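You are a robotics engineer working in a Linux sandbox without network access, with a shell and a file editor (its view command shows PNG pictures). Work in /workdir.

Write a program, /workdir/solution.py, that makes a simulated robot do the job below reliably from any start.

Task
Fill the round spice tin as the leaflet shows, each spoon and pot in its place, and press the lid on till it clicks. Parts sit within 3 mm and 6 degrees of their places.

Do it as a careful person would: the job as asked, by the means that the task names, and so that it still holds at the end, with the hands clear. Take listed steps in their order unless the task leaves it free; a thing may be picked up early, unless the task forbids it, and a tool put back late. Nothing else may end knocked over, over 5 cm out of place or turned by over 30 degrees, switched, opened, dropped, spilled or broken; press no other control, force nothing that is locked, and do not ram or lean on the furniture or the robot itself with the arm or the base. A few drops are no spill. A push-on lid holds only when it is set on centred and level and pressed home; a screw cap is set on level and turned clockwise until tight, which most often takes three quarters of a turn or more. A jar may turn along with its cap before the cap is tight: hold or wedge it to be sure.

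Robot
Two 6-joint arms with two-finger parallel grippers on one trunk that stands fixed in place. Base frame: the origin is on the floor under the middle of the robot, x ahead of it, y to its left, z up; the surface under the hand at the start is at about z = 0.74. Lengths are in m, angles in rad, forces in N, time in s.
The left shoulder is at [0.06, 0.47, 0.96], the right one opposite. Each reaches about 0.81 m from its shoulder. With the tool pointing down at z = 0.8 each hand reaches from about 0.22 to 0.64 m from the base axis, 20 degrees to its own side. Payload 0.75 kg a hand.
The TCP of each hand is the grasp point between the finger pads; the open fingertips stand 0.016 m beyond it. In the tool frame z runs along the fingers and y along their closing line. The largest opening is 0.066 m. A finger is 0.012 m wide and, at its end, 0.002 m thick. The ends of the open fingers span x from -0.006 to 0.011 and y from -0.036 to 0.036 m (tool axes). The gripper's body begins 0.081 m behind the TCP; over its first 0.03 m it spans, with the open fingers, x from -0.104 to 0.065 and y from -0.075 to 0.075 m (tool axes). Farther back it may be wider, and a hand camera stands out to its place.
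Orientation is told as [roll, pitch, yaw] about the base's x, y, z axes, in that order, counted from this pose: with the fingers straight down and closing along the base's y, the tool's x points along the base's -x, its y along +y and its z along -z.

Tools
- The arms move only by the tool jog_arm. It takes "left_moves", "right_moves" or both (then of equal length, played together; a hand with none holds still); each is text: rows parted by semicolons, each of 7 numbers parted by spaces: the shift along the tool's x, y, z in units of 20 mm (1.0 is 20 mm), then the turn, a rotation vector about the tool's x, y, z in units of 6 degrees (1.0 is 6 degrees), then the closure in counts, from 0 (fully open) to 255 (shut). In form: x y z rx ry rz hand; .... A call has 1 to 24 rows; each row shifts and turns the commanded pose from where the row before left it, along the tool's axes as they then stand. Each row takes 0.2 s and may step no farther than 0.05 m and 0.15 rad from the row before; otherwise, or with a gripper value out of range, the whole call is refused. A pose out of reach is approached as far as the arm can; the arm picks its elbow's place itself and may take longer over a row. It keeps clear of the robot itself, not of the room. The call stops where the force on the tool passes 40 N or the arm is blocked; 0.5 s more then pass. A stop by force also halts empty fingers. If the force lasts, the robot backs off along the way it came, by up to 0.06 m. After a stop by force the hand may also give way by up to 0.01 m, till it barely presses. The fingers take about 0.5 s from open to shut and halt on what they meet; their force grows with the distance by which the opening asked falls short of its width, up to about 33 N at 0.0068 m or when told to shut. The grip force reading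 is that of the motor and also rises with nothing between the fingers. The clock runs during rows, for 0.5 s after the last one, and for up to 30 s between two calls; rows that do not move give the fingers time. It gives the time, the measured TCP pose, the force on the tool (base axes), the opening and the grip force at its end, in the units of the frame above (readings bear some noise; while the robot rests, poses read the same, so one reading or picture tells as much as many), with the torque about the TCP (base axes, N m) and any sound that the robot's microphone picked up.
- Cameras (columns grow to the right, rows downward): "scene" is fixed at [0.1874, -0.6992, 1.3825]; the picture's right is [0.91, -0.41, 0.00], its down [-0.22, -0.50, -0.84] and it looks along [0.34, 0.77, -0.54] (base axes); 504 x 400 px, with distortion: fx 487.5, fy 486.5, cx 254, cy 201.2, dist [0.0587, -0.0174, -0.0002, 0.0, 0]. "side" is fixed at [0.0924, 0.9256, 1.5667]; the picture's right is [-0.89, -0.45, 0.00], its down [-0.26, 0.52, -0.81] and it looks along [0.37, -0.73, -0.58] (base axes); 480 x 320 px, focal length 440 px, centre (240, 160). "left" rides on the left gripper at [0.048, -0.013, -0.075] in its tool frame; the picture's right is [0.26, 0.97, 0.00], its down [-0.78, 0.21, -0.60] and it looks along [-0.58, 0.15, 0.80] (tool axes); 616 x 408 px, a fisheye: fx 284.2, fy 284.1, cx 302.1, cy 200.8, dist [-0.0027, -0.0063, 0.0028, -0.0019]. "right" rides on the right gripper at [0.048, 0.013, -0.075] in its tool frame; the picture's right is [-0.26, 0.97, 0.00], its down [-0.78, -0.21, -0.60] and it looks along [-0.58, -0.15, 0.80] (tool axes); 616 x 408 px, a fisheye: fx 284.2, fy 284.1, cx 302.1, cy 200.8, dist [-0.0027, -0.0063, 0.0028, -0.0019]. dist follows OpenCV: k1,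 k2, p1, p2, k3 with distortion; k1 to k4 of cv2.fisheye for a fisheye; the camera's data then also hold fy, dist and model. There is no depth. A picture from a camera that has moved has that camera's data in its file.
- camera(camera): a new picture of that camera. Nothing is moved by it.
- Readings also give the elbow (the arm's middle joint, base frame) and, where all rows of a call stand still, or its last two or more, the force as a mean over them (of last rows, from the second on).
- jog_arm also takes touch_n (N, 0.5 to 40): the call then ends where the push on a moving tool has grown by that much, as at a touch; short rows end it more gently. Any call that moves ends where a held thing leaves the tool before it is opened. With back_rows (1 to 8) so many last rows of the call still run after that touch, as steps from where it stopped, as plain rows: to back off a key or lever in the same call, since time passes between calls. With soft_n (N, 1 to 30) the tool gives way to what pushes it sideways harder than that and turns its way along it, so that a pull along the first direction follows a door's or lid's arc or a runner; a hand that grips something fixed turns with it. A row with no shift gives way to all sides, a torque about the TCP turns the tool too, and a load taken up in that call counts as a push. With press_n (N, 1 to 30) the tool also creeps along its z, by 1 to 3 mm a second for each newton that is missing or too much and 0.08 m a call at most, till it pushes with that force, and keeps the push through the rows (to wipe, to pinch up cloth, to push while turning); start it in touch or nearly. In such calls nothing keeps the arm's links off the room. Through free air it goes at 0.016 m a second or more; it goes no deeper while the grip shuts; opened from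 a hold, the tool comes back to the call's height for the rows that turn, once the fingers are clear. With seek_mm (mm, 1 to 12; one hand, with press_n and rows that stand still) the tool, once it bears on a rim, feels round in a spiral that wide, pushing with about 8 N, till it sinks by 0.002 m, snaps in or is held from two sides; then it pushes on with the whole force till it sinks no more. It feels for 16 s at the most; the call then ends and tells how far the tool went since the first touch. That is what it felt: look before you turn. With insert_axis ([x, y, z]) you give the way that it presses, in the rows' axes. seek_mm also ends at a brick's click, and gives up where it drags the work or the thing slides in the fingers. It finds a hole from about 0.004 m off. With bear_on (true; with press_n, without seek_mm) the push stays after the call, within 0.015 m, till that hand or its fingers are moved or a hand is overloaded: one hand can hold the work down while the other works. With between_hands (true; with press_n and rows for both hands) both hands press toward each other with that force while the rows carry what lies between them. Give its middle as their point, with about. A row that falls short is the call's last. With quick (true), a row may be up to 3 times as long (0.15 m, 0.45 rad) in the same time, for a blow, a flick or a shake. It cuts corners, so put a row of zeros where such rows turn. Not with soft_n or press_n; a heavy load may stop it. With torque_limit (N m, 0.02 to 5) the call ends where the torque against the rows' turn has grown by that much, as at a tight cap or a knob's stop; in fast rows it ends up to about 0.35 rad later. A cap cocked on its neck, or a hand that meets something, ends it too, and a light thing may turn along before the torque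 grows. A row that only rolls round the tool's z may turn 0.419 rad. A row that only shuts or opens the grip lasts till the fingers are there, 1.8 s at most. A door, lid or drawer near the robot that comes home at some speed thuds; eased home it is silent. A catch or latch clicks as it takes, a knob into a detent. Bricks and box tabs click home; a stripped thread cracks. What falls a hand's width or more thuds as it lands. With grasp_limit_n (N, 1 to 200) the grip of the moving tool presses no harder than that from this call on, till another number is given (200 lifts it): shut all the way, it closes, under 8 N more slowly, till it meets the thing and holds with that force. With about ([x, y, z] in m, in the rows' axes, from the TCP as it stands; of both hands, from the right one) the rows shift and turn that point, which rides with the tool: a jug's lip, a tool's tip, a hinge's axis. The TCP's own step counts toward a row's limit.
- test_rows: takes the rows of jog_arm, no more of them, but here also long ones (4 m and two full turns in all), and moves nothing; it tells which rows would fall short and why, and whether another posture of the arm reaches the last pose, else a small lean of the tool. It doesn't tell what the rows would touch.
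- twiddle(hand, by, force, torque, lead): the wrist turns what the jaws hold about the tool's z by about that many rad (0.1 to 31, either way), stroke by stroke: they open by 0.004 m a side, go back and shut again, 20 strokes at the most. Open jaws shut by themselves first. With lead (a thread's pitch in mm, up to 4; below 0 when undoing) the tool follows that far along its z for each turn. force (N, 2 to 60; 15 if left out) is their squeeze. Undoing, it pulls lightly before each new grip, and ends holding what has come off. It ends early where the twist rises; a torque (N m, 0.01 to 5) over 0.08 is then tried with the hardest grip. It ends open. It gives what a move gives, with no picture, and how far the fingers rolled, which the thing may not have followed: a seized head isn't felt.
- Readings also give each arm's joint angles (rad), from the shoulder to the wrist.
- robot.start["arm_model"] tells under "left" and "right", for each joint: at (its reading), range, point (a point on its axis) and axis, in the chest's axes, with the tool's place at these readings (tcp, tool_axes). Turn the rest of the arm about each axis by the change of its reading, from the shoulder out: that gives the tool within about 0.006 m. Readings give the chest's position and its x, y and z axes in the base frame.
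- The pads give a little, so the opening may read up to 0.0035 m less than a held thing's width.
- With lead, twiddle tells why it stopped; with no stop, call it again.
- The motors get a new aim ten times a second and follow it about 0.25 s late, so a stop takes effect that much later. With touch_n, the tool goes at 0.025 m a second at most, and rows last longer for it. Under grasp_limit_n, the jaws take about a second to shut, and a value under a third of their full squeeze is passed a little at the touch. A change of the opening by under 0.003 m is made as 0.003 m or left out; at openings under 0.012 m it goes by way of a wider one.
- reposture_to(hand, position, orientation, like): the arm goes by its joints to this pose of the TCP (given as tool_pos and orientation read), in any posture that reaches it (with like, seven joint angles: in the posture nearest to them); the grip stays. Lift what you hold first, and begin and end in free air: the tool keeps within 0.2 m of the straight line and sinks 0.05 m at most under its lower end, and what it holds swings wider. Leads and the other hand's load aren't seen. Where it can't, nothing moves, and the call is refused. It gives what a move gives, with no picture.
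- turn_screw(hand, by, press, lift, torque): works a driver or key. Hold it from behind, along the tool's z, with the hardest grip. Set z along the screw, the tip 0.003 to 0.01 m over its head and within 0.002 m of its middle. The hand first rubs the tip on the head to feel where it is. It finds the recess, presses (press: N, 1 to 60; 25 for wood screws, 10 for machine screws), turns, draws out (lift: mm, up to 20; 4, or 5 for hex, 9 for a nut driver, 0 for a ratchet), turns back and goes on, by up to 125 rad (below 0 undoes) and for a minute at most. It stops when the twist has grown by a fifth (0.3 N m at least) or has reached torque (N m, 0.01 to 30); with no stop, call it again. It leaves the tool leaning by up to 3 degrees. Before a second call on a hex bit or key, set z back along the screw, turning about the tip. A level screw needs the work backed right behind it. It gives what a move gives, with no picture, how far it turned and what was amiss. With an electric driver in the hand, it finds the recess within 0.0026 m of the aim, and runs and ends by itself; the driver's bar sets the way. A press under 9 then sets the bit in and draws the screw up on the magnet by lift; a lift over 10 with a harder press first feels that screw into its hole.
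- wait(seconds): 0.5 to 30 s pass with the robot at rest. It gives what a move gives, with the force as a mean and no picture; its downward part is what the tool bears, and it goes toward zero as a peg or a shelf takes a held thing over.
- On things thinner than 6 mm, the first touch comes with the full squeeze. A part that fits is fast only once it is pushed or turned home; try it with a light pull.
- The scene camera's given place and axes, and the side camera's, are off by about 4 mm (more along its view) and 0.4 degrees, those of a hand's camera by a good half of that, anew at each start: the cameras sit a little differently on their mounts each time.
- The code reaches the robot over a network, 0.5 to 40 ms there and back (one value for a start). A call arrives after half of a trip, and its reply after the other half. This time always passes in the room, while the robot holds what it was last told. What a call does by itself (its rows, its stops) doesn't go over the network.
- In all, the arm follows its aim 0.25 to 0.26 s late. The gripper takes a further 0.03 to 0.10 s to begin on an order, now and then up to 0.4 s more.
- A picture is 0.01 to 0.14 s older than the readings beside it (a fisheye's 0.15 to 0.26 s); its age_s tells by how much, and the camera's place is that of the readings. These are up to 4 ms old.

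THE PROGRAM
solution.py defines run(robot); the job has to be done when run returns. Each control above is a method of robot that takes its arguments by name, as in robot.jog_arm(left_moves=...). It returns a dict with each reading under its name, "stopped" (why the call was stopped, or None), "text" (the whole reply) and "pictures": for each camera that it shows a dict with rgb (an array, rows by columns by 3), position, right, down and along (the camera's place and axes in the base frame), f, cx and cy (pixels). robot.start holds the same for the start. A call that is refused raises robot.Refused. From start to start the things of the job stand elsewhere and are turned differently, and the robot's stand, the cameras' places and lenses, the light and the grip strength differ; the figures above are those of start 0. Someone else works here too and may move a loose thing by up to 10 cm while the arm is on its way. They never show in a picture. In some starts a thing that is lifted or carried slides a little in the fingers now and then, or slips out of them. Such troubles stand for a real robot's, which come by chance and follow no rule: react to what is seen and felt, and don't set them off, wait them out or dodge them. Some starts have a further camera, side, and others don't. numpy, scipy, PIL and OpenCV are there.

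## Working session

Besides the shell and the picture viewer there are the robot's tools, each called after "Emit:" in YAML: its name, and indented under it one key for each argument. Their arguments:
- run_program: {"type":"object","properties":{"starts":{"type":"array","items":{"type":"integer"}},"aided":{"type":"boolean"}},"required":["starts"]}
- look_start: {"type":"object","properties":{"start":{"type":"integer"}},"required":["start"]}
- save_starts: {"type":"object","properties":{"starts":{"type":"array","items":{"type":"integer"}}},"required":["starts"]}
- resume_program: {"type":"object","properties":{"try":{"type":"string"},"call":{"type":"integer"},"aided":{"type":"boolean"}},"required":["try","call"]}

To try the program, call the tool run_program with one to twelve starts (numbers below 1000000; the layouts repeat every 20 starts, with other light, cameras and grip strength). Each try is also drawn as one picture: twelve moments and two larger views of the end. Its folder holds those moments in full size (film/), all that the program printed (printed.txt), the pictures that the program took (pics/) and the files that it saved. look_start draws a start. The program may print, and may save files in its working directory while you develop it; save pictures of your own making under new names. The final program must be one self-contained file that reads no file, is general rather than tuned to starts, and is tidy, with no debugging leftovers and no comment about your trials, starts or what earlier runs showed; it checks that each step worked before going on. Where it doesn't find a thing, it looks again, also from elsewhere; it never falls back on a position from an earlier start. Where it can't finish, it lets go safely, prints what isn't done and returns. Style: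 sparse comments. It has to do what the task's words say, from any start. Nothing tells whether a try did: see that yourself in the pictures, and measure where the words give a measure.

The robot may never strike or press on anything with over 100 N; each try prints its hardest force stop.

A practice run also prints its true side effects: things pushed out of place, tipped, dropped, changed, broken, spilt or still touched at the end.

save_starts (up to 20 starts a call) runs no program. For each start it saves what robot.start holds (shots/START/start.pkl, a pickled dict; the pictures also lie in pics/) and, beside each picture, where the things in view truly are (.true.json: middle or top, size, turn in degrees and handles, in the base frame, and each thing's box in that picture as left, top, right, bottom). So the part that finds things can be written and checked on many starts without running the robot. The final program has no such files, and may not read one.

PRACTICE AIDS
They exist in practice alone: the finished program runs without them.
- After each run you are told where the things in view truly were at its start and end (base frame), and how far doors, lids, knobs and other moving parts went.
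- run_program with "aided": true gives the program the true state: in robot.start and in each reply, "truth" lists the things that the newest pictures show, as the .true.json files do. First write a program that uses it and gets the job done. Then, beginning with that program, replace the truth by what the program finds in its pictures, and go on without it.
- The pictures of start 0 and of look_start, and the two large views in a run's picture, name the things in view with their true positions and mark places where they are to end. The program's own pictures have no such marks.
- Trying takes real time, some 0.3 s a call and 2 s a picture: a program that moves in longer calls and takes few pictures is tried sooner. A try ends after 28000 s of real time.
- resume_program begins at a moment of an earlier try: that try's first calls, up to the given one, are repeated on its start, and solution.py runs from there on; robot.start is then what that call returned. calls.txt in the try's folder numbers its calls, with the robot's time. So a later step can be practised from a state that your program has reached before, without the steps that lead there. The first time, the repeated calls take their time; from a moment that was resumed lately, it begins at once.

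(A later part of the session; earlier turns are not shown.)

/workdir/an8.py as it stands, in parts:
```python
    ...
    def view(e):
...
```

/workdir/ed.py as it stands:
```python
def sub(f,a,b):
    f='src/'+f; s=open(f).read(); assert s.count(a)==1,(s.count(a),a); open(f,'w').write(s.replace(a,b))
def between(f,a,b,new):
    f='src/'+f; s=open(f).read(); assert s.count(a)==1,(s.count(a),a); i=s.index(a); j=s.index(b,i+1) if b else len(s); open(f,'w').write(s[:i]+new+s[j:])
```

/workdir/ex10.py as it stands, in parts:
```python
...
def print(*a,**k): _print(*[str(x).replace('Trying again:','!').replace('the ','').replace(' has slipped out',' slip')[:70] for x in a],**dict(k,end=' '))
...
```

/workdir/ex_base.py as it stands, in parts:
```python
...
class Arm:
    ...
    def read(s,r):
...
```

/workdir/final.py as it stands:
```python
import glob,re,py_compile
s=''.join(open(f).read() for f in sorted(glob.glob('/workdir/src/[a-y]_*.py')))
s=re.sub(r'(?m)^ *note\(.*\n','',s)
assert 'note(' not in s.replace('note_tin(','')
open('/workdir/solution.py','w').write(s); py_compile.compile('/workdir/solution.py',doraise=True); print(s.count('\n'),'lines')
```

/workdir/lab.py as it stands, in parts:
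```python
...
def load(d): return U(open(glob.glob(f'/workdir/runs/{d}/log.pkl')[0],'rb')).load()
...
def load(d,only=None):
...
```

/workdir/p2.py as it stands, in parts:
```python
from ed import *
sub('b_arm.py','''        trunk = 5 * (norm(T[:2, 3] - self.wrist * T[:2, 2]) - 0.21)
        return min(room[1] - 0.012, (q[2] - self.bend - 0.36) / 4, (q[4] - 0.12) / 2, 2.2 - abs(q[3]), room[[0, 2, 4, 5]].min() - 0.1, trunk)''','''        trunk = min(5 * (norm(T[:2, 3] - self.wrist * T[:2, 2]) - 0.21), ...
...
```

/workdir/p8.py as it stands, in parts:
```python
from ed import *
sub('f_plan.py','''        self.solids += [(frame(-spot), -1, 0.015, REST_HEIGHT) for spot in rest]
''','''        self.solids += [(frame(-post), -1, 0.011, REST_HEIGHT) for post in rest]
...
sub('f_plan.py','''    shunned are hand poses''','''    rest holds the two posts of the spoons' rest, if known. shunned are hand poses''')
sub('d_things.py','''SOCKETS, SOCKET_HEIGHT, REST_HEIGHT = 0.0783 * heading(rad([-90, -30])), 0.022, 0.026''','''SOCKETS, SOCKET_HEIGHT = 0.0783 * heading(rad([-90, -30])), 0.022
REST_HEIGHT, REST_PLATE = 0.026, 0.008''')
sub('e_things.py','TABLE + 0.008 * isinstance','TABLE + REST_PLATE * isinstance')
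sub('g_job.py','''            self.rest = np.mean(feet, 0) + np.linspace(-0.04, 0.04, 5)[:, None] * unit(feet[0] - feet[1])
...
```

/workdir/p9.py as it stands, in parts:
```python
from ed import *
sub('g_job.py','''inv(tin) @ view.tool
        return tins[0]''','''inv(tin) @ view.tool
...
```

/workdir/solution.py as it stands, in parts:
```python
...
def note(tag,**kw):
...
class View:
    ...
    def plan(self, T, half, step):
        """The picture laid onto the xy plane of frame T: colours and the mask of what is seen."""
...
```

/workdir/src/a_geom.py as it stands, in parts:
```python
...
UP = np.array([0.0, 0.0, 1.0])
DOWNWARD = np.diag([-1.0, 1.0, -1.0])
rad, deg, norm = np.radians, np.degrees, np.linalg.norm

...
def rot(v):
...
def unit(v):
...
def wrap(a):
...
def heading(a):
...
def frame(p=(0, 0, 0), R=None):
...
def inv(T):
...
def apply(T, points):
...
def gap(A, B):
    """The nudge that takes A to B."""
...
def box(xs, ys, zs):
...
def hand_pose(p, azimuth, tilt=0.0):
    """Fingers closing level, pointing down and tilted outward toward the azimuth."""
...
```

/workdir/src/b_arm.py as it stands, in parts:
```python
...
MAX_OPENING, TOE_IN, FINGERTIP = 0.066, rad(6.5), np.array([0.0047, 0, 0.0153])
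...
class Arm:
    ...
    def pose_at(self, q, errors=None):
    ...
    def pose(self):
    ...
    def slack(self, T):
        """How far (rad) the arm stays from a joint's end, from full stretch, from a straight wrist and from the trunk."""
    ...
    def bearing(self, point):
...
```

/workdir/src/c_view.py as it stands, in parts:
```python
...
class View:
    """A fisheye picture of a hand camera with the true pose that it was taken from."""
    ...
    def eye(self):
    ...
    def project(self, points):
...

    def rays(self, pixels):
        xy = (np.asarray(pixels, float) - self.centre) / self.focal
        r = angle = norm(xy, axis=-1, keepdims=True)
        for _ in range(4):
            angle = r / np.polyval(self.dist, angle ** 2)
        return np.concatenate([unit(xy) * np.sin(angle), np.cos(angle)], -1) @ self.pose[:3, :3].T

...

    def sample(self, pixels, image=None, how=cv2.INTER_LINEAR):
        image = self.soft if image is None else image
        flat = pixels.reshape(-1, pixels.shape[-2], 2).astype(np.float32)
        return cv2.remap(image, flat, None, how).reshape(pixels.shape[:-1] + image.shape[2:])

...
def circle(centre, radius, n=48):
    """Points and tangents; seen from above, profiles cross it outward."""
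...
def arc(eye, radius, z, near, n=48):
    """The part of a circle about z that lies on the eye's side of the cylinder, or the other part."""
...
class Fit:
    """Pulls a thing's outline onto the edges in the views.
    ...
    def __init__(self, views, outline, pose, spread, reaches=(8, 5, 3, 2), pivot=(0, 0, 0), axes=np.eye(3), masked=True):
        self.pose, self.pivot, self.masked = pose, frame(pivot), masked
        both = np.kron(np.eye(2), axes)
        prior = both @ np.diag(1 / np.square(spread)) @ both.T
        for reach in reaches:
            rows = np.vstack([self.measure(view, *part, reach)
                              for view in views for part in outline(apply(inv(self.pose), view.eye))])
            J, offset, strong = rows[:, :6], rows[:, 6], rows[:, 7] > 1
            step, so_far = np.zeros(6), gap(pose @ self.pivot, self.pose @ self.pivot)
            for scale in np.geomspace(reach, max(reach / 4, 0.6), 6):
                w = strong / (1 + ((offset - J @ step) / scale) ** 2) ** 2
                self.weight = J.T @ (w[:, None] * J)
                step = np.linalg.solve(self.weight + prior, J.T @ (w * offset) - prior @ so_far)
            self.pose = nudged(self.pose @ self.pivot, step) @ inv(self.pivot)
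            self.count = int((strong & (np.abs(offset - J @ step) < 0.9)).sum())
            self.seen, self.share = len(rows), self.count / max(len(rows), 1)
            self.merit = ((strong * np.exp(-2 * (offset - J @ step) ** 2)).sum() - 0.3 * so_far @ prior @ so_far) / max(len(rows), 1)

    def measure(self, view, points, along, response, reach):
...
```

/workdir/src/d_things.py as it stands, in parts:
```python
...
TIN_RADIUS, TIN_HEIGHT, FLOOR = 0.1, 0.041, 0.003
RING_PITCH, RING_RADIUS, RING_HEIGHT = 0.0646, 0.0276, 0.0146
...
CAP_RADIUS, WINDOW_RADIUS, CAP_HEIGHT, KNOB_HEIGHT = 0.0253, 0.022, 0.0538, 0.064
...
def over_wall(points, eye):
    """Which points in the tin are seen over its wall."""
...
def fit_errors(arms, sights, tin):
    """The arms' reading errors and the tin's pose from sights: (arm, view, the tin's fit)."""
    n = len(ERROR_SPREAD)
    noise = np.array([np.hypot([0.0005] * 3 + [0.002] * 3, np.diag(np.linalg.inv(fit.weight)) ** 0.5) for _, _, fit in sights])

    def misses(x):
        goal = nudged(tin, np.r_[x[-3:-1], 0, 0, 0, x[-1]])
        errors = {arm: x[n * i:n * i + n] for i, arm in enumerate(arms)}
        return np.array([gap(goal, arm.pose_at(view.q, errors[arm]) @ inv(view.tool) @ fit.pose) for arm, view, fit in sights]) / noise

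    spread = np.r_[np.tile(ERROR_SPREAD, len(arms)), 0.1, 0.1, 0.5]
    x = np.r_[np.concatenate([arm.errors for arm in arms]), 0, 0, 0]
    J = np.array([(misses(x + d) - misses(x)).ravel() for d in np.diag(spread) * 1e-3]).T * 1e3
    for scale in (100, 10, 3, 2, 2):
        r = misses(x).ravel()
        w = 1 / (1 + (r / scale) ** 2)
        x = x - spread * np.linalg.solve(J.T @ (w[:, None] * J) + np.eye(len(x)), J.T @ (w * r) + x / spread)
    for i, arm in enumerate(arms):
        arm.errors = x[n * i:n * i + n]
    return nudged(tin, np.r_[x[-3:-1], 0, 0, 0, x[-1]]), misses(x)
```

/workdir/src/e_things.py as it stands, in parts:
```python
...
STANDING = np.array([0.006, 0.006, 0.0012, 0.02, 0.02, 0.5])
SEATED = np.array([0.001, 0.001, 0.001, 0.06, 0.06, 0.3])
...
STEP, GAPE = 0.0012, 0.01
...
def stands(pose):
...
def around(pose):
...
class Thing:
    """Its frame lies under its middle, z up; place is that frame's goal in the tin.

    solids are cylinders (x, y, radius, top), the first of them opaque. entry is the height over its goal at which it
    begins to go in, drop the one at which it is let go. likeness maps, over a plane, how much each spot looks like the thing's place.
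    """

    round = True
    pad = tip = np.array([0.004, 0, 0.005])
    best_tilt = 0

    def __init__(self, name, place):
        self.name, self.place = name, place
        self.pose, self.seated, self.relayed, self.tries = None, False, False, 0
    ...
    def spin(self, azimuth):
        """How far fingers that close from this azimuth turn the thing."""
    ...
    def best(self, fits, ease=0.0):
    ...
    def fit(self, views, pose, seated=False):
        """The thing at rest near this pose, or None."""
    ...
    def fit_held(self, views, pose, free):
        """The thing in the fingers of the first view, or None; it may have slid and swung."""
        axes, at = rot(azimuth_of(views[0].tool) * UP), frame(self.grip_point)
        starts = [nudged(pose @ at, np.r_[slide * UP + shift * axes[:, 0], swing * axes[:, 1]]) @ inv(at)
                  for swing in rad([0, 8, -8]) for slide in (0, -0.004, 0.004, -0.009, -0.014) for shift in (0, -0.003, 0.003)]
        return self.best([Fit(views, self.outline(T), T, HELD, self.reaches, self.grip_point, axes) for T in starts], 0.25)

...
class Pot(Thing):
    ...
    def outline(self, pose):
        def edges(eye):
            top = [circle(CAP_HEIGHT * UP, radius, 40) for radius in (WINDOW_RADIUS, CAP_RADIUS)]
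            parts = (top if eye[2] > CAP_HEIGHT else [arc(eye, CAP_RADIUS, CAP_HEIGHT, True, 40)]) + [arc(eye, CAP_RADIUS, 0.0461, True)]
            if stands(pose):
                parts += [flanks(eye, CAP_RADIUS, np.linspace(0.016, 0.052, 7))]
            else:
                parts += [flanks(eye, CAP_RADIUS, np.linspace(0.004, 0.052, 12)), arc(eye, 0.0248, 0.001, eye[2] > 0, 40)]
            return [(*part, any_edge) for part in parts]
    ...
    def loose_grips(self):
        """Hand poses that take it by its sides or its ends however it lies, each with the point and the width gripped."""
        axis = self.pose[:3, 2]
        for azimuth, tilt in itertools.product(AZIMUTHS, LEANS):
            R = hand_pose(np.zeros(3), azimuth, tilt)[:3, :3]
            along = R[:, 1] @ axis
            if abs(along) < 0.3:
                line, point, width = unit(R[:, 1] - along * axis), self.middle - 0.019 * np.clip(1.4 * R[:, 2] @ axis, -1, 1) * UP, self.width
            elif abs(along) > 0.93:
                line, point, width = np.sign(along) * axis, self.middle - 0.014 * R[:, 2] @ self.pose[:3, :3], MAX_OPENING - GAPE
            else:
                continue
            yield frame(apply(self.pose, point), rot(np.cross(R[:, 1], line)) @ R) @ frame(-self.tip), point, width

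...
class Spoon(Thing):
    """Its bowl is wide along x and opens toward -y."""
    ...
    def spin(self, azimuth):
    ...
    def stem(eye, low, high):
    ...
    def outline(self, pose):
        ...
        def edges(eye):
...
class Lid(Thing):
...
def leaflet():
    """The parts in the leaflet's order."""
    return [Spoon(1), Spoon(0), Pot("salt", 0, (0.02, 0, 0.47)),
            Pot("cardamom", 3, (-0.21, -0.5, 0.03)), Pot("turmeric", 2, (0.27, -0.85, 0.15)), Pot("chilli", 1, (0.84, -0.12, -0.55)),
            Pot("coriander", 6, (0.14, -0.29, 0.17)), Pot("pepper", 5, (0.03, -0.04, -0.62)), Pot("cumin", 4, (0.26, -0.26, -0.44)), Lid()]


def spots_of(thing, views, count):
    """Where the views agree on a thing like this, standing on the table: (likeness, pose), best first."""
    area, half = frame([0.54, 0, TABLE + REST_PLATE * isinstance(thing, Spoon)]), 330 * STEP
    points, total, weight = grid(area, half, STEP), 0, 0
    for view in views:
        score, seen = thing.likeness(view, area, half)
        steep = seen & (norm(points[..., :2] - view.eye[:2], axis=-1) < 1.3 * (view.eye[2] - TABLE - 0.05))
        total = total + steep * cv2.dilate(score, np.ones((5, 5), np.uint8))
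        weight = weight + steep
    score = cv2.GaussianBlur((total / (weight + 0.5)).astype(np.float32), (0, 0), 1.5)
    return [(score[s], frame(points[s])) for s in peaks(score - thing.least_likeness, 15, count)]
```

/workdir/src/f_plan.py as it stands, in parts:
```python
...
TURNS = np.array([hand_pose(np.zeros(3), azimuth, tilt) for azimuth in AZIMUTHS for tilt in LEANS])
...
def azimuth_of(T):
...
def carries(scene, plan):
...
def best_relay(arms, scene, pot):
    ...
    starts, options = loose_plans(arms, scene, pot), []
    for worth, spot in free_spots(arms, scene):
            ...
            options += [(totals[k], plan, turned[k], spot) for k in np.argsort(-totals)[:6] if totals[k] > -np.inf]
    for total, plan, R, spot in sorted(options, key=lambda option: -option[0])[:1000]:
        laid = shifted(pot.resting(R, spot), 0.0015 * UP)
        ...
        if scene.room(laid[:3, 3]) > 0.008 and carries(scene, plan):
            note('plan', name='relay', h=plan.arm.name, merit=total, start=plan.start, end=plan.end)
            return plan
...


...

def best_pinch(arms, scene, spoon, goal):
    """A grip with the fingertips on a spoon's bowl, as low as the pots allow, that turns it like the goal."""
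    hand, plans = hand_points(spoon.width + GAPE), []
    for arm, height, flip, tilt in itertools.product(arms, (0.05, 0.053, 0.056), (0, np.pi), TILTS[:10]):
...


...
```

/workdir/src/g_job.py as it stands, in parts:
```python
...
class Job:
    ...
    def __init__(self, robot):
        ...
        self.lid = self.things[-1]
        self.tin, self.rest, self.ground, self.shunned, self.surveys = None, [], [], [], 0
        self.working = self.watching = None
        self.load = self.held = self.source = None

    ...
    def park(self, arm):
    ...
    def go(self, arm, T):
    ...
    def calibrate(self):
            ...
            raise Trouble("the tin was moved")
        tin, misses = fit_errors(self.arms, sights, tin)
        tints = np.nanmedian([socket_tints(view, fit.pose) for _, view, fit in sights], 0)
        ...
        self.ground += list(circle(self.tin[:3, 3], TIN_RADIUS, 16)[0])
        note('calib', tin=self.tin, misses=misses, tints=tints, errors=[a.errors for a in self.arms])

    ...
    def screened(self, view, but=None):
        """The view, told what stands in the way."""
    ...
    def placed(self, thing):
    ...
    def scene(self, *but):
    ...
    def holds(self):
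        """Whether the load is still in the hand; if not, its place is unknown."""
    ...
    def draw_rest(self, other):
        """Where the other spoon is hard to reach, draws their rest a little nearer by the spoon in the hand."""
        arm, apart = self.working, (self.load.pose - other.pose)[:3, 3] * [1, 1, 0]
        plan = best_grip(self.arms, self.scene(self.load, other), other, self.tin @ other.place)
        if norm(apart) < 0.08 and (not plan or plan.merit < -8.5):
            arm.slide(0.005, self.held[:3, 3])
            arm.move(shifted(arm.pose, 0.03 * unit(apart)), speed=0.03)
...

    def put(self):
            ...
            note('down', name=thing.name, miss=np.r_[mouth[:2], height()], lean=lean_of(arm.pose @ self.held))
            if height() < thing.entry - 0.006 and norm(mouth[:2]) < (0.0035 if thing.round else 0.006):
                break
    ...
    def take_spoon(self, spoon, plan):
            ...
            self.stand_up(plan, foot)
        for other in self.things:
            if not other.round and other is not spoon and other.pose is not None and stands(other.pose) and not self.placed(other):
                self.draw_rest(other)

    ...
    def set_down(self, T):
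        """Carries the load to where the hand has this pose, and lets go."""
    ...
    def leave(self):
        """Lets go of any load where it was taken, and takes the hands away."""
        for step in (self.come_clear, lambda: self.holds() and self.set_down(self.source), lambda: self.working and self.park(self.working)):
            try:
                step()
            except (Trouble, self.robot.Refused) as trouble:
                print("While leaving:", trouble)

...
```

```bash
cd /workdir; cat > an98.py <<'E'
from lv import *
run=sys.argv[1]
try: L=load(run,['x'])
except Exception: sys.exit()
first={};last={}
for e in L:
    r=e.get('r') if e['tag'] in('call','start') else None
    for t in (r or {}).get('truth') or []:
        if t['name'].endswith(' pot') or t['name'].startswith('spice') and 'rest' not in t['name'] or 'cone' in t['name']: continue
        first.setdefault(t['name'],t); last[t['name']]=t
print(run,[(k,round(1e3*norm(np.subtract(last[k]['centre'],t['centre']))),round(last[k]['yaw']-t['yaw'])) for k,t in first.items() if 'rest' in k or 0.003<norm(np.subtract(last[k]['centre'],t['centre']))<.06],sum(e['tag']=='msg' and 'drew' in e['text'] for e in L))
if len(sys.argv)>2: print(list(first))
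E
python3 an98.py 036_start75 1; for r in $(ls runs | grep '^03[3-6]_'); do python3 an98.py $r; done 2>&1 | tail -50
```

```text
036_start75 [('spoon rest', 2, 1)] 0
['mister pump', 'mister cap', 'spray button', 'mister collar', 'mister board', 'mister bottle', 'spoon rest', 'orange tray']
033_start63 [('spoon rest', 2, -1)] 0
033_start64 [('spoon rest', 7, -3), ('orange tray', 17, 4)] 0
033_start65 [('spoon rest', 1, 0)] 0
033_start66 [('spoon rest', 1, 0)] 0
033_start67 [('spoon rest', 3, -5)] 0
033_start68 [('spoon rest', 1, 2)] 0
034_start63 [('mister pump', 3, 6), ('spoon rest', 1, 1)] 0
034_start65 [('spoon rest', 3, 0)] 0
034_start66 [('spoon rest', 0, 1)] 0
034_start68 [('spoon rest', 6, 6)] 0
035_start69 [('spoon rest', 31, 3)] 1
035_start70 [('spoon rest', 40, 6), ('orange tray', 7, 2)] 1
035_start71 [('spoon rest', 1, -2)] 0
035_start72 [('spoon rest', 2, 1)] 0
035_start73 [('spoon rest', 1, 0)] 0
035_start74 [('mister bottle', 5, 2), ('mister pump', 3, -7), ('spray button', 5, 2), ('mister cap', 5, 2), ('mister board', 4, 2), ('spoon rest', 2, 0)] 0
036_start75 [('spoon rest', 2, 1)] 0
036_start76 [('spoon rest', 27, 2)] 1
036_start77 [('spoon rest', 2, -2)] 0
036_start78 [('spoon rest', 1, 1)] 0
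036_start79 [('spoon rest', 2, 2)] 0
036_start80 [('spoon rest', 1, 1)] 0
036_start81 [('spoon rest', 27, -1)] 1
036_start82 [('spoon rest', 3, 0)] 0
036_start83 [('spoon rest', 0, -2)] 0
036_start84 [('spoon rest', 4, 1)] 0
```

```bash
cd /workdir; cat > e4.py <<'E'
from ed import *
sub('g_job.py',"norm(mouth[:2]) < (0.0035 if thing.round else 0.006):","norm(mouth[:2]) < 0.0055:")
sub('g_job.py','''        self.tin, self.rest, self.ground, self.shunned, self.surveys = None, [], [], [], 0
''','''        self.tin, self.rest, self.ground, self.shunned = None, [], [], []
        self.surveys, self.rest_drawn = 0, False
''')
sub('g_job.py','''        if norm(apart) < 0.08 and (not plan or plan.merit < -8.5):
''','''        if not self.rest_drawn and norm(apart) < 0.08 and (not plan or plan.merit < -8.5):
            self.rest_drawn = True
''')
sub('g_job.py',"draws their rest a little nearer by the spoon in the hand.","draws their rest a little nearer, once, by the spoon in the hand.")
sub('e_things.py','''    solids are cylinders (x, y, radius, top), the first of them opaque. entry is the height over its goal at which it
    begins to go in, drop the one at which it is let go. likeness maps, over a plane, how much each spot looks like the thing's place.
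''','''    solids are cylinders (x, y, radius, top), the first of them opaque. It is gripped at grip_height, with the tool's
    point pad there (tip, where it has fallen); the fingers open to release. entry is the height over its goal at which
    it begins to go in, drop the one at which it is let go. likeness maps, over a plane, how much each spot looks like
    the thing's place. Once fallen, it is sought by its colour at levels over the table, and then tried about its middle
    at each of the leans, in so many bearings, on each of the floors.
''')
E
python3 e4.py; python3 final.py; awk '{ if (length($0)>130) n++; if (length($0)>140) m++ } END {print n, m}' solution.py; python3 -m pyflakes solution.py; python3 - <<'E'
import re,ast,collections
s=open('/workdir/solution.py').read(); t=ast.parse(s)
names=collections.Counter(re.findall(r'[A-Za-z_]\w*',s))
for n in ast.walk(t):
    if isinstance(n,(ast.FunctionDef,ast.ClassDef)) and names[n.name]<2: print('def',n.name)
    if isinstance(n,ast.Name) and isinstance(n.ctx,ast.Store) and names[n.id]<2: print('name',n.id)
    if isinstance(n,ast.Attribute) and isinstance(n.ctx,ast.Store) and names[n.attr]<2: print('attr',n.attr)
for f in ast.walk(t):
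    if isinstance(f,ast.FunctionDef):
        st={n.id for n in ast.walk(f) if isinstance(n,ast.Name) and isinstance(n.ctx,ast.Store)}; ld={n.id for n in ast.walk(f) if isinstance(n,ast.Name) and isinstance(n.ctx,ast.Load)}
        if st-ld-{'_'}: print(f.name,st-ld)
E
awk 'length($0)>130 {print NR": "$0}' solution.py
```

```text
1946 lines
33 11
def run
def on_plane
name deg
best_relay {'total'}
calibrate {'_', 'misses'}
329:         """A pose that shows the point at this distance, the bearing ahead of the fingers' line, or None. It tilts more if it must."""
331:         poses = (hand_pose(point, self.bearing(point) + aside, t) @ frame(-sight) for t in np.arange(tilt, rad(61) - bearing, rad(5)))
561:             self.merit = ((strong * np.exp(-2 * (offset - J @ step) ** 2)).sum() - 0.3 * so_far @ prior @ so_far) / max(len(rows), 1)
571:         slope = ((view.project(points[:, None] + 1e-5 * np.eye(3)) - view.project(points)[:, None]) * normal[:, None]).sum(-1) * 1e5
651:         for (points, along), response in ((arc(eye - socket, 0.0076, 0.021, False, 32), leaves_brass), (circle(0.0205 * UP, 0.0044, 16), brighter)):
725:         return np.array([gap(goal, arm.pose_at(view.q, errors[arm]) @ inv(view.tool) @ fit.pose) for arm, view, fit in sights]) / noise
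741: # How far a fit may shift and turn: a standing thing, a seated one, and a held one (along the fingers' lean, their closing line and up).
816:         return best if best.share > self.least_share * (1 - ease) and best.count > self.least_count * (1 if best.share < 0.6 else 0.6) else None
820:         spread, pivot = (STANDING, self.grip_point) if self.round else (SEATED if seated else SEATED * [6, 6, 1, 1, 1, 1.6], np.zeros(3))
822:         return self.best([Fit(views, self.outline(T), T, spread, self.reaches, pivot) for T in starts], 0 if stands(pose) else 0.3)
906:         return norm(miss[:2]) < 0.003 and abs(miss[2]) < 0.005 and norm(miss[3:5]) < rad(3.5) and (self.round or abs(miss[5]) < rad(4))
961:             parts = (top if eye[2] > CAP_HEIGHT else [arc(eye, CAP_RADIUS, CAP_HEIGHT, True, 40)]) + [arc(eye, CAP_RADIUS, 0.0461, True)]
970:         return [pose @ frame(self.middle + d * UP, rot([flip, 0, 0])) @ frame(-self.middle) for flip in (0, np.pi) for d in (-0.008, 0, 0.008)]
979:                 line, point, width = unit(R[:, 1] - along * axis), self.middle - 0.019 * np.clip(1.4 * R[:, 2] @ axis, -1, 1) * UP, self.width
1068:         return self.best([Fit(views, lambda eye: [(*self.stem(eye, low, 0.037), leaves_brass)], T, spread, self.reaches, self.grip_point, axes)
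1122:             Pot("cardamom", 3, (-0.21, -0.5, 0.03)), Pot("turmeric", 2, (0.27, -0.85, 0.15)), Pot("chilli", 1, (0.84, -0.12, -0.55)),
1123:             Pot("coriander", 6, (0.14, -0.29, 0.17)), Pot("pepper", 5, (0.03, -0.04, -0.62)), Pot("cumin", 4, (0.26, -0.26, -0.44)), Lid()]
1141: # The hand takes the thing across this width at pose start, with the tool's point pad at the thing's point, and lets go at pose end.
1149:     fingers = [box(np.linspace(-0.0004 - 0.36 * d, 0.0097 + 0.16 * d, 3), side * (opening / 2 + np.array([0, 0.002 + 0.5 * d])), [0.0153 - d])
1190:         return min([0.02 - beyond] + [norm(apply(inv(back), top / 2 * UP)[:2] - spot[:2]) - outer for back, _, outer, top in self.solids])
1240:             here = [(scene.merit(arm, thing.pose @ grip, wide) - thing.grip_cost(a, tilt), a - thing.spin(a), thing.pose @ grip) for a, grip in grips]
1271:     plans = (Plan(2 * ease(scene, arm, T, width), arm, T, None, thing.tip, point, width) for arm in arms for T, point, width in thing.loose_grips())
1284:         ends = {arm: np.array([ease(scene, arm, frame(spot + 0.03 * UP) @ T @ frame(-pot.tip), pot.width) for T in TURNS]) for arm in arms}
1290:             cost = np.select([lean < rad(30), np.abs(lean - rad(90)) < rad(20)], [10 * lean, 12 + 5 * np.abs(lean - rad(90)) - 2 * after[way]], np.inf)
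1308:                 neck = scene.tin[:3, 3] + RING_RADIUS * heading(way) + max(RING_HEIGHT + 0.004, FLOOR + 0.005 + 0.041 * R[2, 2]) * UP
1313:     plan = next((plan for plan in sorted(options, key=lambda plan: -plan.merit) if plan.merit > -np.inf and carries(scene, plan)), None)
1363:         if (across > 0.5 and arm.slack(T) > 0.03 and norm(T[:2, 3]) > 0.27 and abs(wrap(way + aside - arm.bearing(eye))) < rad(115)
1364:                 and over_wall(apply(inv(tin), [point]), apply(inv(tin), eye))[0] and cdist(np.linspace(point, eye, 20), busy).min() > 0.018):
1526:                 edges += [(apply(T, points), along @ T[:3, :3].T, response) for points, along, response in pot.outline(T)(eye)[:2]]
1538:         whole = Fit([self.screened(view)], self.filled_outline, self.tin, [0.003, 0.003, 0.002, 0.01, 0.01, 0.02], (8, 5, 3, 2, 2))
1785:             if not other.round and other is not spoon and other.pose is not None and stands(other.pose) and not self.placed(other):
1811:             apart = {other: norm(apply(other.pose, other.middle) - apply(hemmed[0].pose, hemmed[0].middle)) for other in self.things
1926:         for step in (self.come_clear, lambda: self.holds() and self.set_down(self.source), lambda: self.working and self.park(self.working)):
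python3.13: No module named pyflakes
```

```bash
cd /workdir; cp -r src src_bak9; cat ed.py; cat > e4.py <<'E'
from ed import *
sub('a_geom.py',"rad, deg, norm = np.radians, np.degrees, np.linalg.norm","rad, norm = np.radians, np.linalg.norm")
open('src/z_dev.py','a').write('''deg=np.degrees
def _on_plane(self, pixels, z):
    d = self.rays(pixels)
    return self.eye + d * ((z - self.eye[2]) / d[..., 2:])
def _rays(self, pixels):
    xy = (np.asarray(pixels, float) - self.centre) / self.focal
    r = angle = norm(xy, axis=-1, keepdims=True)
    for _ in range(4):
        angle = r / np.polyval(self.dist, angle ** 2)
    return np.concatenate([unit(xy) * np.sin(angle), np.cos(angle)], -1) @ self.pose[:3, :3].T
View.on_plane,View.rays=_on_plane,_rays
''')
between('c_view.py',"    def rays(self, pixels):","    def sample(self","")
sub('b_arm.py','''        """A pose that shows the point at this distance, the bearing ahead of the fingers' line, or None. It tilts more if it must."""
''','''        """A pose, tilted so much or more, that shows the point at this distance and bearing from the fingers' line, or None."""
''')
sub('b_arm.py','''        poses = (hand_pose(point, self.bearing(point) + aside, t) @ frame(-sight) for t in np.arange(tilt, rad(61) - bearing, rad(5)))
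''','''        tilts = np.arange(tilt, rad(61) - bearing, rad(5))
        poses = (hand_pose(point, self.bearing(point) + aside, t) @ frame(-sight) for t in tilts)
''')
sub('c_view.py','''            self.count = int((strong & (np.abs(offset - J @ step) < 0.9)).sum())
            self.seen, self.share = len(rows), self.count / max(len(rows), 1)
            self.merit = ((strong * np.exp(-2 * (offset - J @ step) ** 2)).sum() - 0.3 * so_far @ prior @ so_far) / max(len(rows), 1)
''','''            left = offset - J @ step
            self.count = int((strong & (np.abs(left) < 0.9)).sum())
            self.seen, self.share = len(rows), self.count / max(len(rows), 1)
            self.merit = ((strong * np.exp(-2 * left ** 2)).sum() - 0.3 * so_far @ prior @ so_far) / max(len(rows), 1)
''')
sub('c_view.py','''        slope = ((view.project(points[:, None] + 1e-5 * np.eye(3)) - view.project(points)[:, None]) * normal[:, None]).sum(-1) * 1e5
''','''        motion = view.project(points[:, None] + 1e-5 * np.eye(3)) - view.project(points)[:, None]
        slope = (motion * normal[:, None]).sum(-1) * 1e5
''')
sub('d_things.py','''        for (points, along), response in ((arc(eye - socket, 0.0076, 0.021, False, 32), leaves_brass), (circle(0.0205 * UP, 0.0044, 16), brighter)):
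''','''        rim, bore = arc(eye - socket, 0.0076, 0.021, False, 32), circle(0.0205 * UP, 0.0044, 16)
        for (points, along), response in ((rim, leaves_brass), (bore, brighter)):
''')
sub('d_things.py','''        return np.array([gap(goal, arm.pose_at(view.q, errors[arm]) @ inv(view.tool) @ fit.pose) for arm, view, fit in sights]) / noise
''','''        seen = [arm.pose_at(view.q, errors[arm]) @ inv(view.tool) @ fit.pose for arm, view, fit in sights]
        return np.array([gap(goal, T) for T in seen]) / noise
''')
sub('d_things.py',"np.r_[x[-3:-1], 0, 0, 0, x[-1]]), misses(x)","np.r_[x[-3:-1], 0, 0, 0, x[-1]])")
sub('g_job.py',"tin, misses = fit_errors(","tin = fit_errors(")
sub('g_job.py',"misses=misses,","misses=np.zeros((1,6)),")
sub('e_things.py','''# How far a fit may shift and turn: a standing thing, a seated one, and a held one (along the fingers' lean, their closing line and up).
''','''# How far a fit may shift and turn: a standing thing, a seated one, a held one (ahead of the fingers, across them and up).
''')
sub('e_things.py','''        return best if best.share > self.least_share * (1 - ease) and best.count > self.least_count * (1 if best.share < 0.6 else 0.6) else None
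''','''        enough = best.count > self.least_count * (1 if best.share < 0.6 else 0.6)
        return best if enough and best.share > self.least_share * (1 - ease) else None
''')
sub('e_things.py','''        spread, pivot = (STANDING, self.grip_point) if self.round else (SEATED if seated else SEATED * [6, 6, 1, 1, 1, 1.6], np.zeros(3))
        starts = self.starts(views[0], pose, seated) if stands(pose) else around(pose)
        return self.best([Fit(views, self.outline(T), T, spread, self.reaches, pivot) for T in starts], 0 if stands(pose) else 0.3)
''','''        socketed = SEATED if seated else SEATED * [6, 6, 1, 1, 1, 1.6]
        spread, pivot = (STANDING, self.grip_point) if self.round else (socketed, np.zeros(3))
        starts, ease = (self.starts(views[0], pose, seated), 0) if stands(pose) else (around(pose), 0.3)
        return self.best([Fit(views, self.outline(T), T, spread, self.reaches, pivot) for T in starts], ease)
''')
sub('e_things.py','''        return norm(miss[:2]) < 0.003 and abs(miss[2]) < 0.005 and norm(miss[3:5]) < rad(3.5) and (self.round or abs(miss[5]) < rad(4))
''','''        square = self.round or abs(miss[5]) < rad(4)
        return norm(miss[:2]) < 0.003 and abs(miss[2]) < 0.005 and norm(miss[3:5]) < rad(3.5) and square
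''')
sub('e_things.py','''            parts = (top if eye[2] > CAP_HEIGHT else [arc(eye, CAP_RADIUS, CAP_HEIGHT, True, 40)]) + [arc(eye, CAP_RADIUS, 0.0461, True)]
''','''            parts = top if eye[2] > CAP_HEIGHT else [arc(eye, CAP_RADIUS, CAP_HEIGHT, True, 40)]
            parts += [arc(eye, CAP_RADIUS, 0.0461, True)]
''')
sub('e_things.py',"@ frame(-self.middle) for flip in (0, np.pi)","@ frame(-self.middle)\n                for flip in (0, np.pi)")
sub('e_things.py','''                line, point, width = unit(R[:, 1] - along * axis), self.middle - 0.019 * np.clip(1.4 * R[:, 2] @ axis, -1, 1) * UP, self.width
''','''                line, width = unit(R[:, 1] - along * axis), self.width
                point = self.middle - 0.019 * np.clip(1.4 * R[:, 2] @ axis, -1, 1) * UP
''')
sub('e_things.py','''                line, point, width = np.sign(along) * axis, self.middle - 0.014 * R[:, 2] @ self.pose[:3, :3], MAX_OPENING - GAPE
''','''                line, width = np.sign(along) * axis, MAX_OPENING - GAPE
                point = self.middle - 0.014 * R[:, 2] @ self.pose[:3, :3]
''')
sub('e_things.py','''        axes, at = rot(azimuth_of(views[0].tool) * UP), frame(self.grip_point)
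        low, spread =''','''        def edges(eye):
            return [(*self.stem(eye, low, 0.037), leaves_brass)]

        axes, at = rot(azimuth_of(views[0].tool) * UP), frame(self.grip_point)
        low, spread =''')
sub('e_things.py','''        return self.best([Fit(views, lambda eye: [(*self.stem(eye, low, 0.037), leaves_brass)], T, spread, self.reaches, self.grip_point, axes)
                          for T in starts])
''','''        return self.best([Fit(views, edges, T, spread, self.reaches, self.grip_point, axes) for T in starts])
''')
between('e_things.py','    """The parts in the leaflet\'s order."""','\n\ndef spots_of','''    """The parts in the leaflet's order; each pot with its ring and the tint of its spice."""
    return [Spoon(1), Spoon(0),
            Pot("salt", 0, (0.02, 0, 0.47)),
            Pot("cardamom", 3, (-0.21, -0.5, 0.03)),
            Pot("turmeric", 2, (0.27, -0.85, 0.15)),
            Pot("chilli", 1, (0.84, -0.12, -0.55)),
            Pot("coriander", 6, (0.14, -0.29, 0.17)),
            Pot("pepper", 5, (0.03, -0.04, -0.62)),
            Pot("cumin", 4, (0.26, -0.26, -0.44)),
            Lid()]
''')
sub('f_plan.py',"# The hand takes the thing across this width at pose start, with the tool's point pad at the thing's point, and lets go at pose end.","# At pose start the hand grips across this width, with the tool's point pad at the thing's point; at pose end it lets go.")
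sub('f_plan.py','''    fingers = [box(np.linspace(-0.0004 - 0.36 * d, 0.0097 + 0.16 * d, 3), side * (opening / 2 + np.array([0, 0.002 + 0.5 * d])), [0.0153 - d])
''','''    fingers = [box(np.linspace(-0.0004 - 0.36 * d, 0.0097 + 0.16 * d, 3),
                   side * (opening / 2 + np.array([0, 0.002 + 0.5 * d])), [0.0153 - d])
''')
sub('f_plan.py','''        return min([0.02 - beyond] + [norm(apply(inv(back), top / 2 * UP)[:2] - spot[:2]) - outer for back, _, outer, top in self.solids])
''','''        gaps = [norm(apply(inv(back), top / 2 * UP)[:2] - spot[:2]) - outer for back, _, outer, top in self.solids]
        return min(0.02 - beyond, *gaps)
''')
sub('f_plan.py',"a - thing.spin(a), thing.pose @ grip) for a, grip in grips]","a - thing.spin(a), thing.pose @ grip)\n                    for a, grip in grips]")
sub('f_plan.py',"thing.tip, point, width) for arm in arms","thing.tip, point, width)\n             for arm in arms")
sub('f_plan.py','''        ends = {arm: np.array([ease(scene, arm, frame(spot + 0.03 * UP) @ T @ frame(-pot.tip), pot.width) for T in TURNS]) for arm in arms}
''','''        poses = frame(spot + 0.03 * UP) @ TURNS @ frame(-pot.tip)
        ends = {arm: np.array([ease(scene, arm, T, pot.width) for T in poses]) for arm in arms}
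''')
sub('f_plan.py','''            cost = np.select([lean < rad(30), np.abs(lean - rad(90)) < rad(20)], [10 * lean, 12 + 5 * np.abs(lean - rad(90)) - 2 * after[way]], np.inf)
''','''            slant = np.abs(lean - rad(90))
            cost = np.select([lean < rad(30), slant < rad(20)], [10 * lean, 12 + 5 * slant - 2 * after[way]], np.inf)
''')
sub('f_plan.py',"for total, plan, R, spot in sorted","for _, plan, R, spot in sorted")
sub('f_plan.py',"merit=total,","merit=_,")
sub('f_plan.py','''                neck = scene.tin[:3, 3] + RING_RADIUS * heading(way) + max(RING_HEIGHT + 0.004, FLOOR + 0.005 + 0.041 * R[2, 2]) * UP
''','''                height = max(RING_HEIGHT + 0.004, FLOOR + 0.005 + 0.041 * R[2, 2])
                neck = scene.tin[:3, 3] + RING_RADIUS * heading(way) + height * UP
''')
between('f_plan.py',"    plan = next((plan for plan in sorted(options, key=lambda plan: -plan.merit)","\n\ndef best_pinch",'''    for plan in sorted(options, key=lambda plan: -plan.merit):
        if plan.merit > -np.inf and carries(scene, plan):
            note('plan', name='prop', h=plan.arm.name, merit=plan.merit, start=plan.start, end=plan.end)
            return plan
    return None
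''')
sub('f_plan.py','''        if (across > 0.5 and arm.slack(T) > 0.03 and norm(T[:2, 3]) > 0.27 and abs(wrap(way + aside - arm.bearing(eye))) < rad(115)
                and over_wall(apply(inv(tin), [point]), apply(inv(tin), eye))[0] and cdist(np.linspace(point, eye, 20), busy).min() > 0.018):
''','''        if (across > 0.5 and arm.slack(T) > 0.03 and norm(T[:2, 3]) > 0.27
                and abs(wrap(way + aside - arm.bearing(eye))) < rad(115)
                and over_wall(apply(inv(tin), [point]), apply(inv(tin), eye))[0]
                and cdist(np.linspace(point, eye, 20), busy).min() > 0.018):
''')
sub('g_job.py','''                edges += [(apply(T, points), along @ T[:3, :3].T, response) for points, along, response in pot.outline(T)(eye)[:2]]
''','''                cap = pot.outline(T)(eye)[:2]
                edges += [(apply(T, points), along @ T[:3, :3].T, response) for points, along, response in cap]
''')
sub('g_job.py','''        whole = Fit([self.screened(view)], self.filled_outline, self.tin, [0.003, 0.003, 0.002, 0.01, 0.01, 0.02], (8, 5, 3, 2, 2))
''','''        spread = [0.003, 0.003, 0.002, 0.01, 0.01, 0.02]
        whole = Fit([self.screened(view)], self.filled_outline, self.tin, spread, (8, 5, 3, 2, 2))
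''')
sub('g_job.py','''        for other in self.things:
            if not other.round and other is not spoon and other.pose is not None and stands(other.pose) and not self.placed(other):
''','''        for other in self.things[:2]:
            if other is not spoon and other.pose is not None and stands(other.pose) and not self.placed(other):
''')
sub('g_job.py','''            apart = {other: norm(apply(other.pose, other.middle) - apply(hemmed[0].pose, hemmed[0].middle)) for other in self.things
''','''            spot = apply(hemmed[0].pose, hemmed[0].middle)
            apart = {other: norm(apply(other.pose, other.middle) - spot) for other in self.things
''')
sub('g_job.py','''        for step in (self.come_clear, lambda: self.holds() and self.set_down(self.source), lambda: self.working and self.park(self.working)):
''','''        for step in (self.come_clear,
                     lambda: self.holds() and self.set_down(self.source),
                     lambda: self.working and self.park(self.working)):
''')
E
python3 e4.py; python3 final.py; awk 'length($0)>130 {print NR": "$0}' solution.py; grep -n 'deg(\|rays(' solution.py; cat ex11.py replay.py | head -60
```

```text
def sub(f,a,b):
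    f='src/'+f; s=open(f).read(); assert s.count(a)==1,(s.count(a),a); open(f,'w').write(s.replace(a,b))
def between(f,a,b,new):
    f='src/'+f; s=open(f).read(); assert s.count(a)==1,(s.count(a),a); i=s.index(a); j=s.index(b,i+1) if b else len(s); open(f,'w').write(s[:i]+new+s[j:])
1971 lines
509:    radius, z = (np.tile(v, 2) for v in np.broadcast_arrays(radius, z))


class Replay:
    """returns the logged replies for the first N calls, then hands over to the robot"""
    def __init__(s,r,run,N):
        L=_pickle.load(open('/workdir/runs/%s/log.pkl'%run,'rb')); s.r,s.Refused,s.start=r,r.Refused,L[0]['r']
        s.calls=[e for e in L if e['tag']=='call'][:N][::-1]
    def __getattr__(s,k):
        def g(**kw):
            if not s.calls: return getattr(s.r,k)(**kw)
            e=s.calls.pop()
            assert e['name']==k and e['kw'].keys()==kw.keys(),(e['n'],e['name'],k)
            if not s.calls: LOG[:]=[x for x in LOG[:-40] if x['tag'] in('start','calib')]+LOG[-40:]; HOOK()
            return e['r']
        return g
def HOOK(): pass
class Done(BaseException): pass
_slide=Arm.slide; _print=print
def print(*a,**k):
    if GO: _print(*a,**k)
GO=[]
def slide2(arm,rise,point,speed=.04,learn=True):
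    np.set_printoptions(precision=1,suppress=True); GO.append(1); Arm.slide=_slide
    j=J[0]; goal=(j.tin@j.load.place)[:3,3]; print('bend',arm.bend)
    def off(): return 1e3*((arm.pose@j.held)[:3,3]-goal)
    for dx,dy in [(1,1),(0,2),(2,0),(-1.5,1),(1.5,-1),(0,0),(2,2),(0,1),(1,0),(-1,-1)]:
        T=shifted(arm.pose,(np.array([dx,dy,16.5])-off())/1e3)
        try: arm.settle(T,point,within=.0004,height=.003,turn=rad(5))
        except Trouble: pass
        at=off(); 
        for k in range(7):
            if off()[2]>12.3: at=off()
            _slide(arm,-.002,point,speed,False)
            if off()[2]<8: break
        print(at[:2],'IN' if off()[2]<8.5 else 'no',off()[2].round(),end='; ')
        _slide(arm,(18-off()[2])/1e3,point,speed,False)
    raise Done
def HOOK(): Arm.slide=slide2
J=[]
def run(robot):
    j=Job(Spy(Replay(robot,'029_start57',701))); J.append(j)
    try: j.work()
    except Done: pass
    finally: dump()


class Replay:
    """returns the logged replies for the first N calls, then hands over to the robot"""
    def __init__(s,r,run,N):
        L=_pickle.load(open('/workdir/runs/%s/log.pkl'%run,'rb')); s.r,s.Refused,s.start=r,r.Refused,L[0]['r']
        s.calls=[e for e in L if e['tag']=='call'][:N][::-1]
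    def __getattr__(s,k):
        def g(**kw):
            if not s.calls: return getattr(s.r,k)(**kw)
            e=s.calls.pop()
            assert e['name']==k and e['kw'].keys()==kw.keys(),(e['n'],e['name'],k)
            if not s.calls: LOG[:]=[x for x in LOG[:-40] if x['tag'] in('start','calib')]+LOG[-40:]; HOOK()
            return e['r']
        return g
def HOOK(): pass
```

```bash
cd /workdir; cat > rp.py <<'E'
import pickle,sys,time,importlib.util
sp=importlib.util.spec_from_file_location('sol','/workdir/solution.py'); S=importlib.util.module_from_spec(sp); sp.loader.exec_module(S)
class End(BaseException): pass
class R:
    class Refused(Exception): pass
    def __init__(s,run):
        L=pickle.load(open('runs/%s/log.pkl'%run,'rb')); s.start=L[0]['r']; s.calls=[e for e in L if e['tag']=='call'][::-1]; s.t=time.process_time(); s.worst=[]
    def __getattr__(s,k):
        def g(**kw):
            e=s.calls.pop(); s.worst.append((round(time.process_time()-s.t,1),e['n'])); 
            if e['name']!=k or e['kw']!=kw: print('DIFF at',e['n'],k,e['name']); raise End
            s.t=time.process_time(); return e['r']
        return g
r=R(sys.argv[1])
try: S.run(r)
except End: pass
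print(len(r.calls),'left; longest computes',sorted(r.worst)[-5:])
E
(timeout 550 python3 rp.py 036_start80 > o1.txt 2>&1 &  timeout 550 python3 rp.py 036_start84 > o2.txt 2>&1; wait); cat o1.txt o2.txt
```

```text
Trying again: the pepper pot is not where it was
The tin is filled and its lid has clicked home.
0 left; longest computes [(4.8, 379), (5.1, 435), (5.5, 620), (9.7, 114), (36.6, 531)]
Trying again: the spoon is not in its place
The tin is filled and its lid has clicked home.
0 left; longest computes [(4.5, 369), (5.3, 425), (5.3, 641), (9.7, 114), (37.0, 600)]
```

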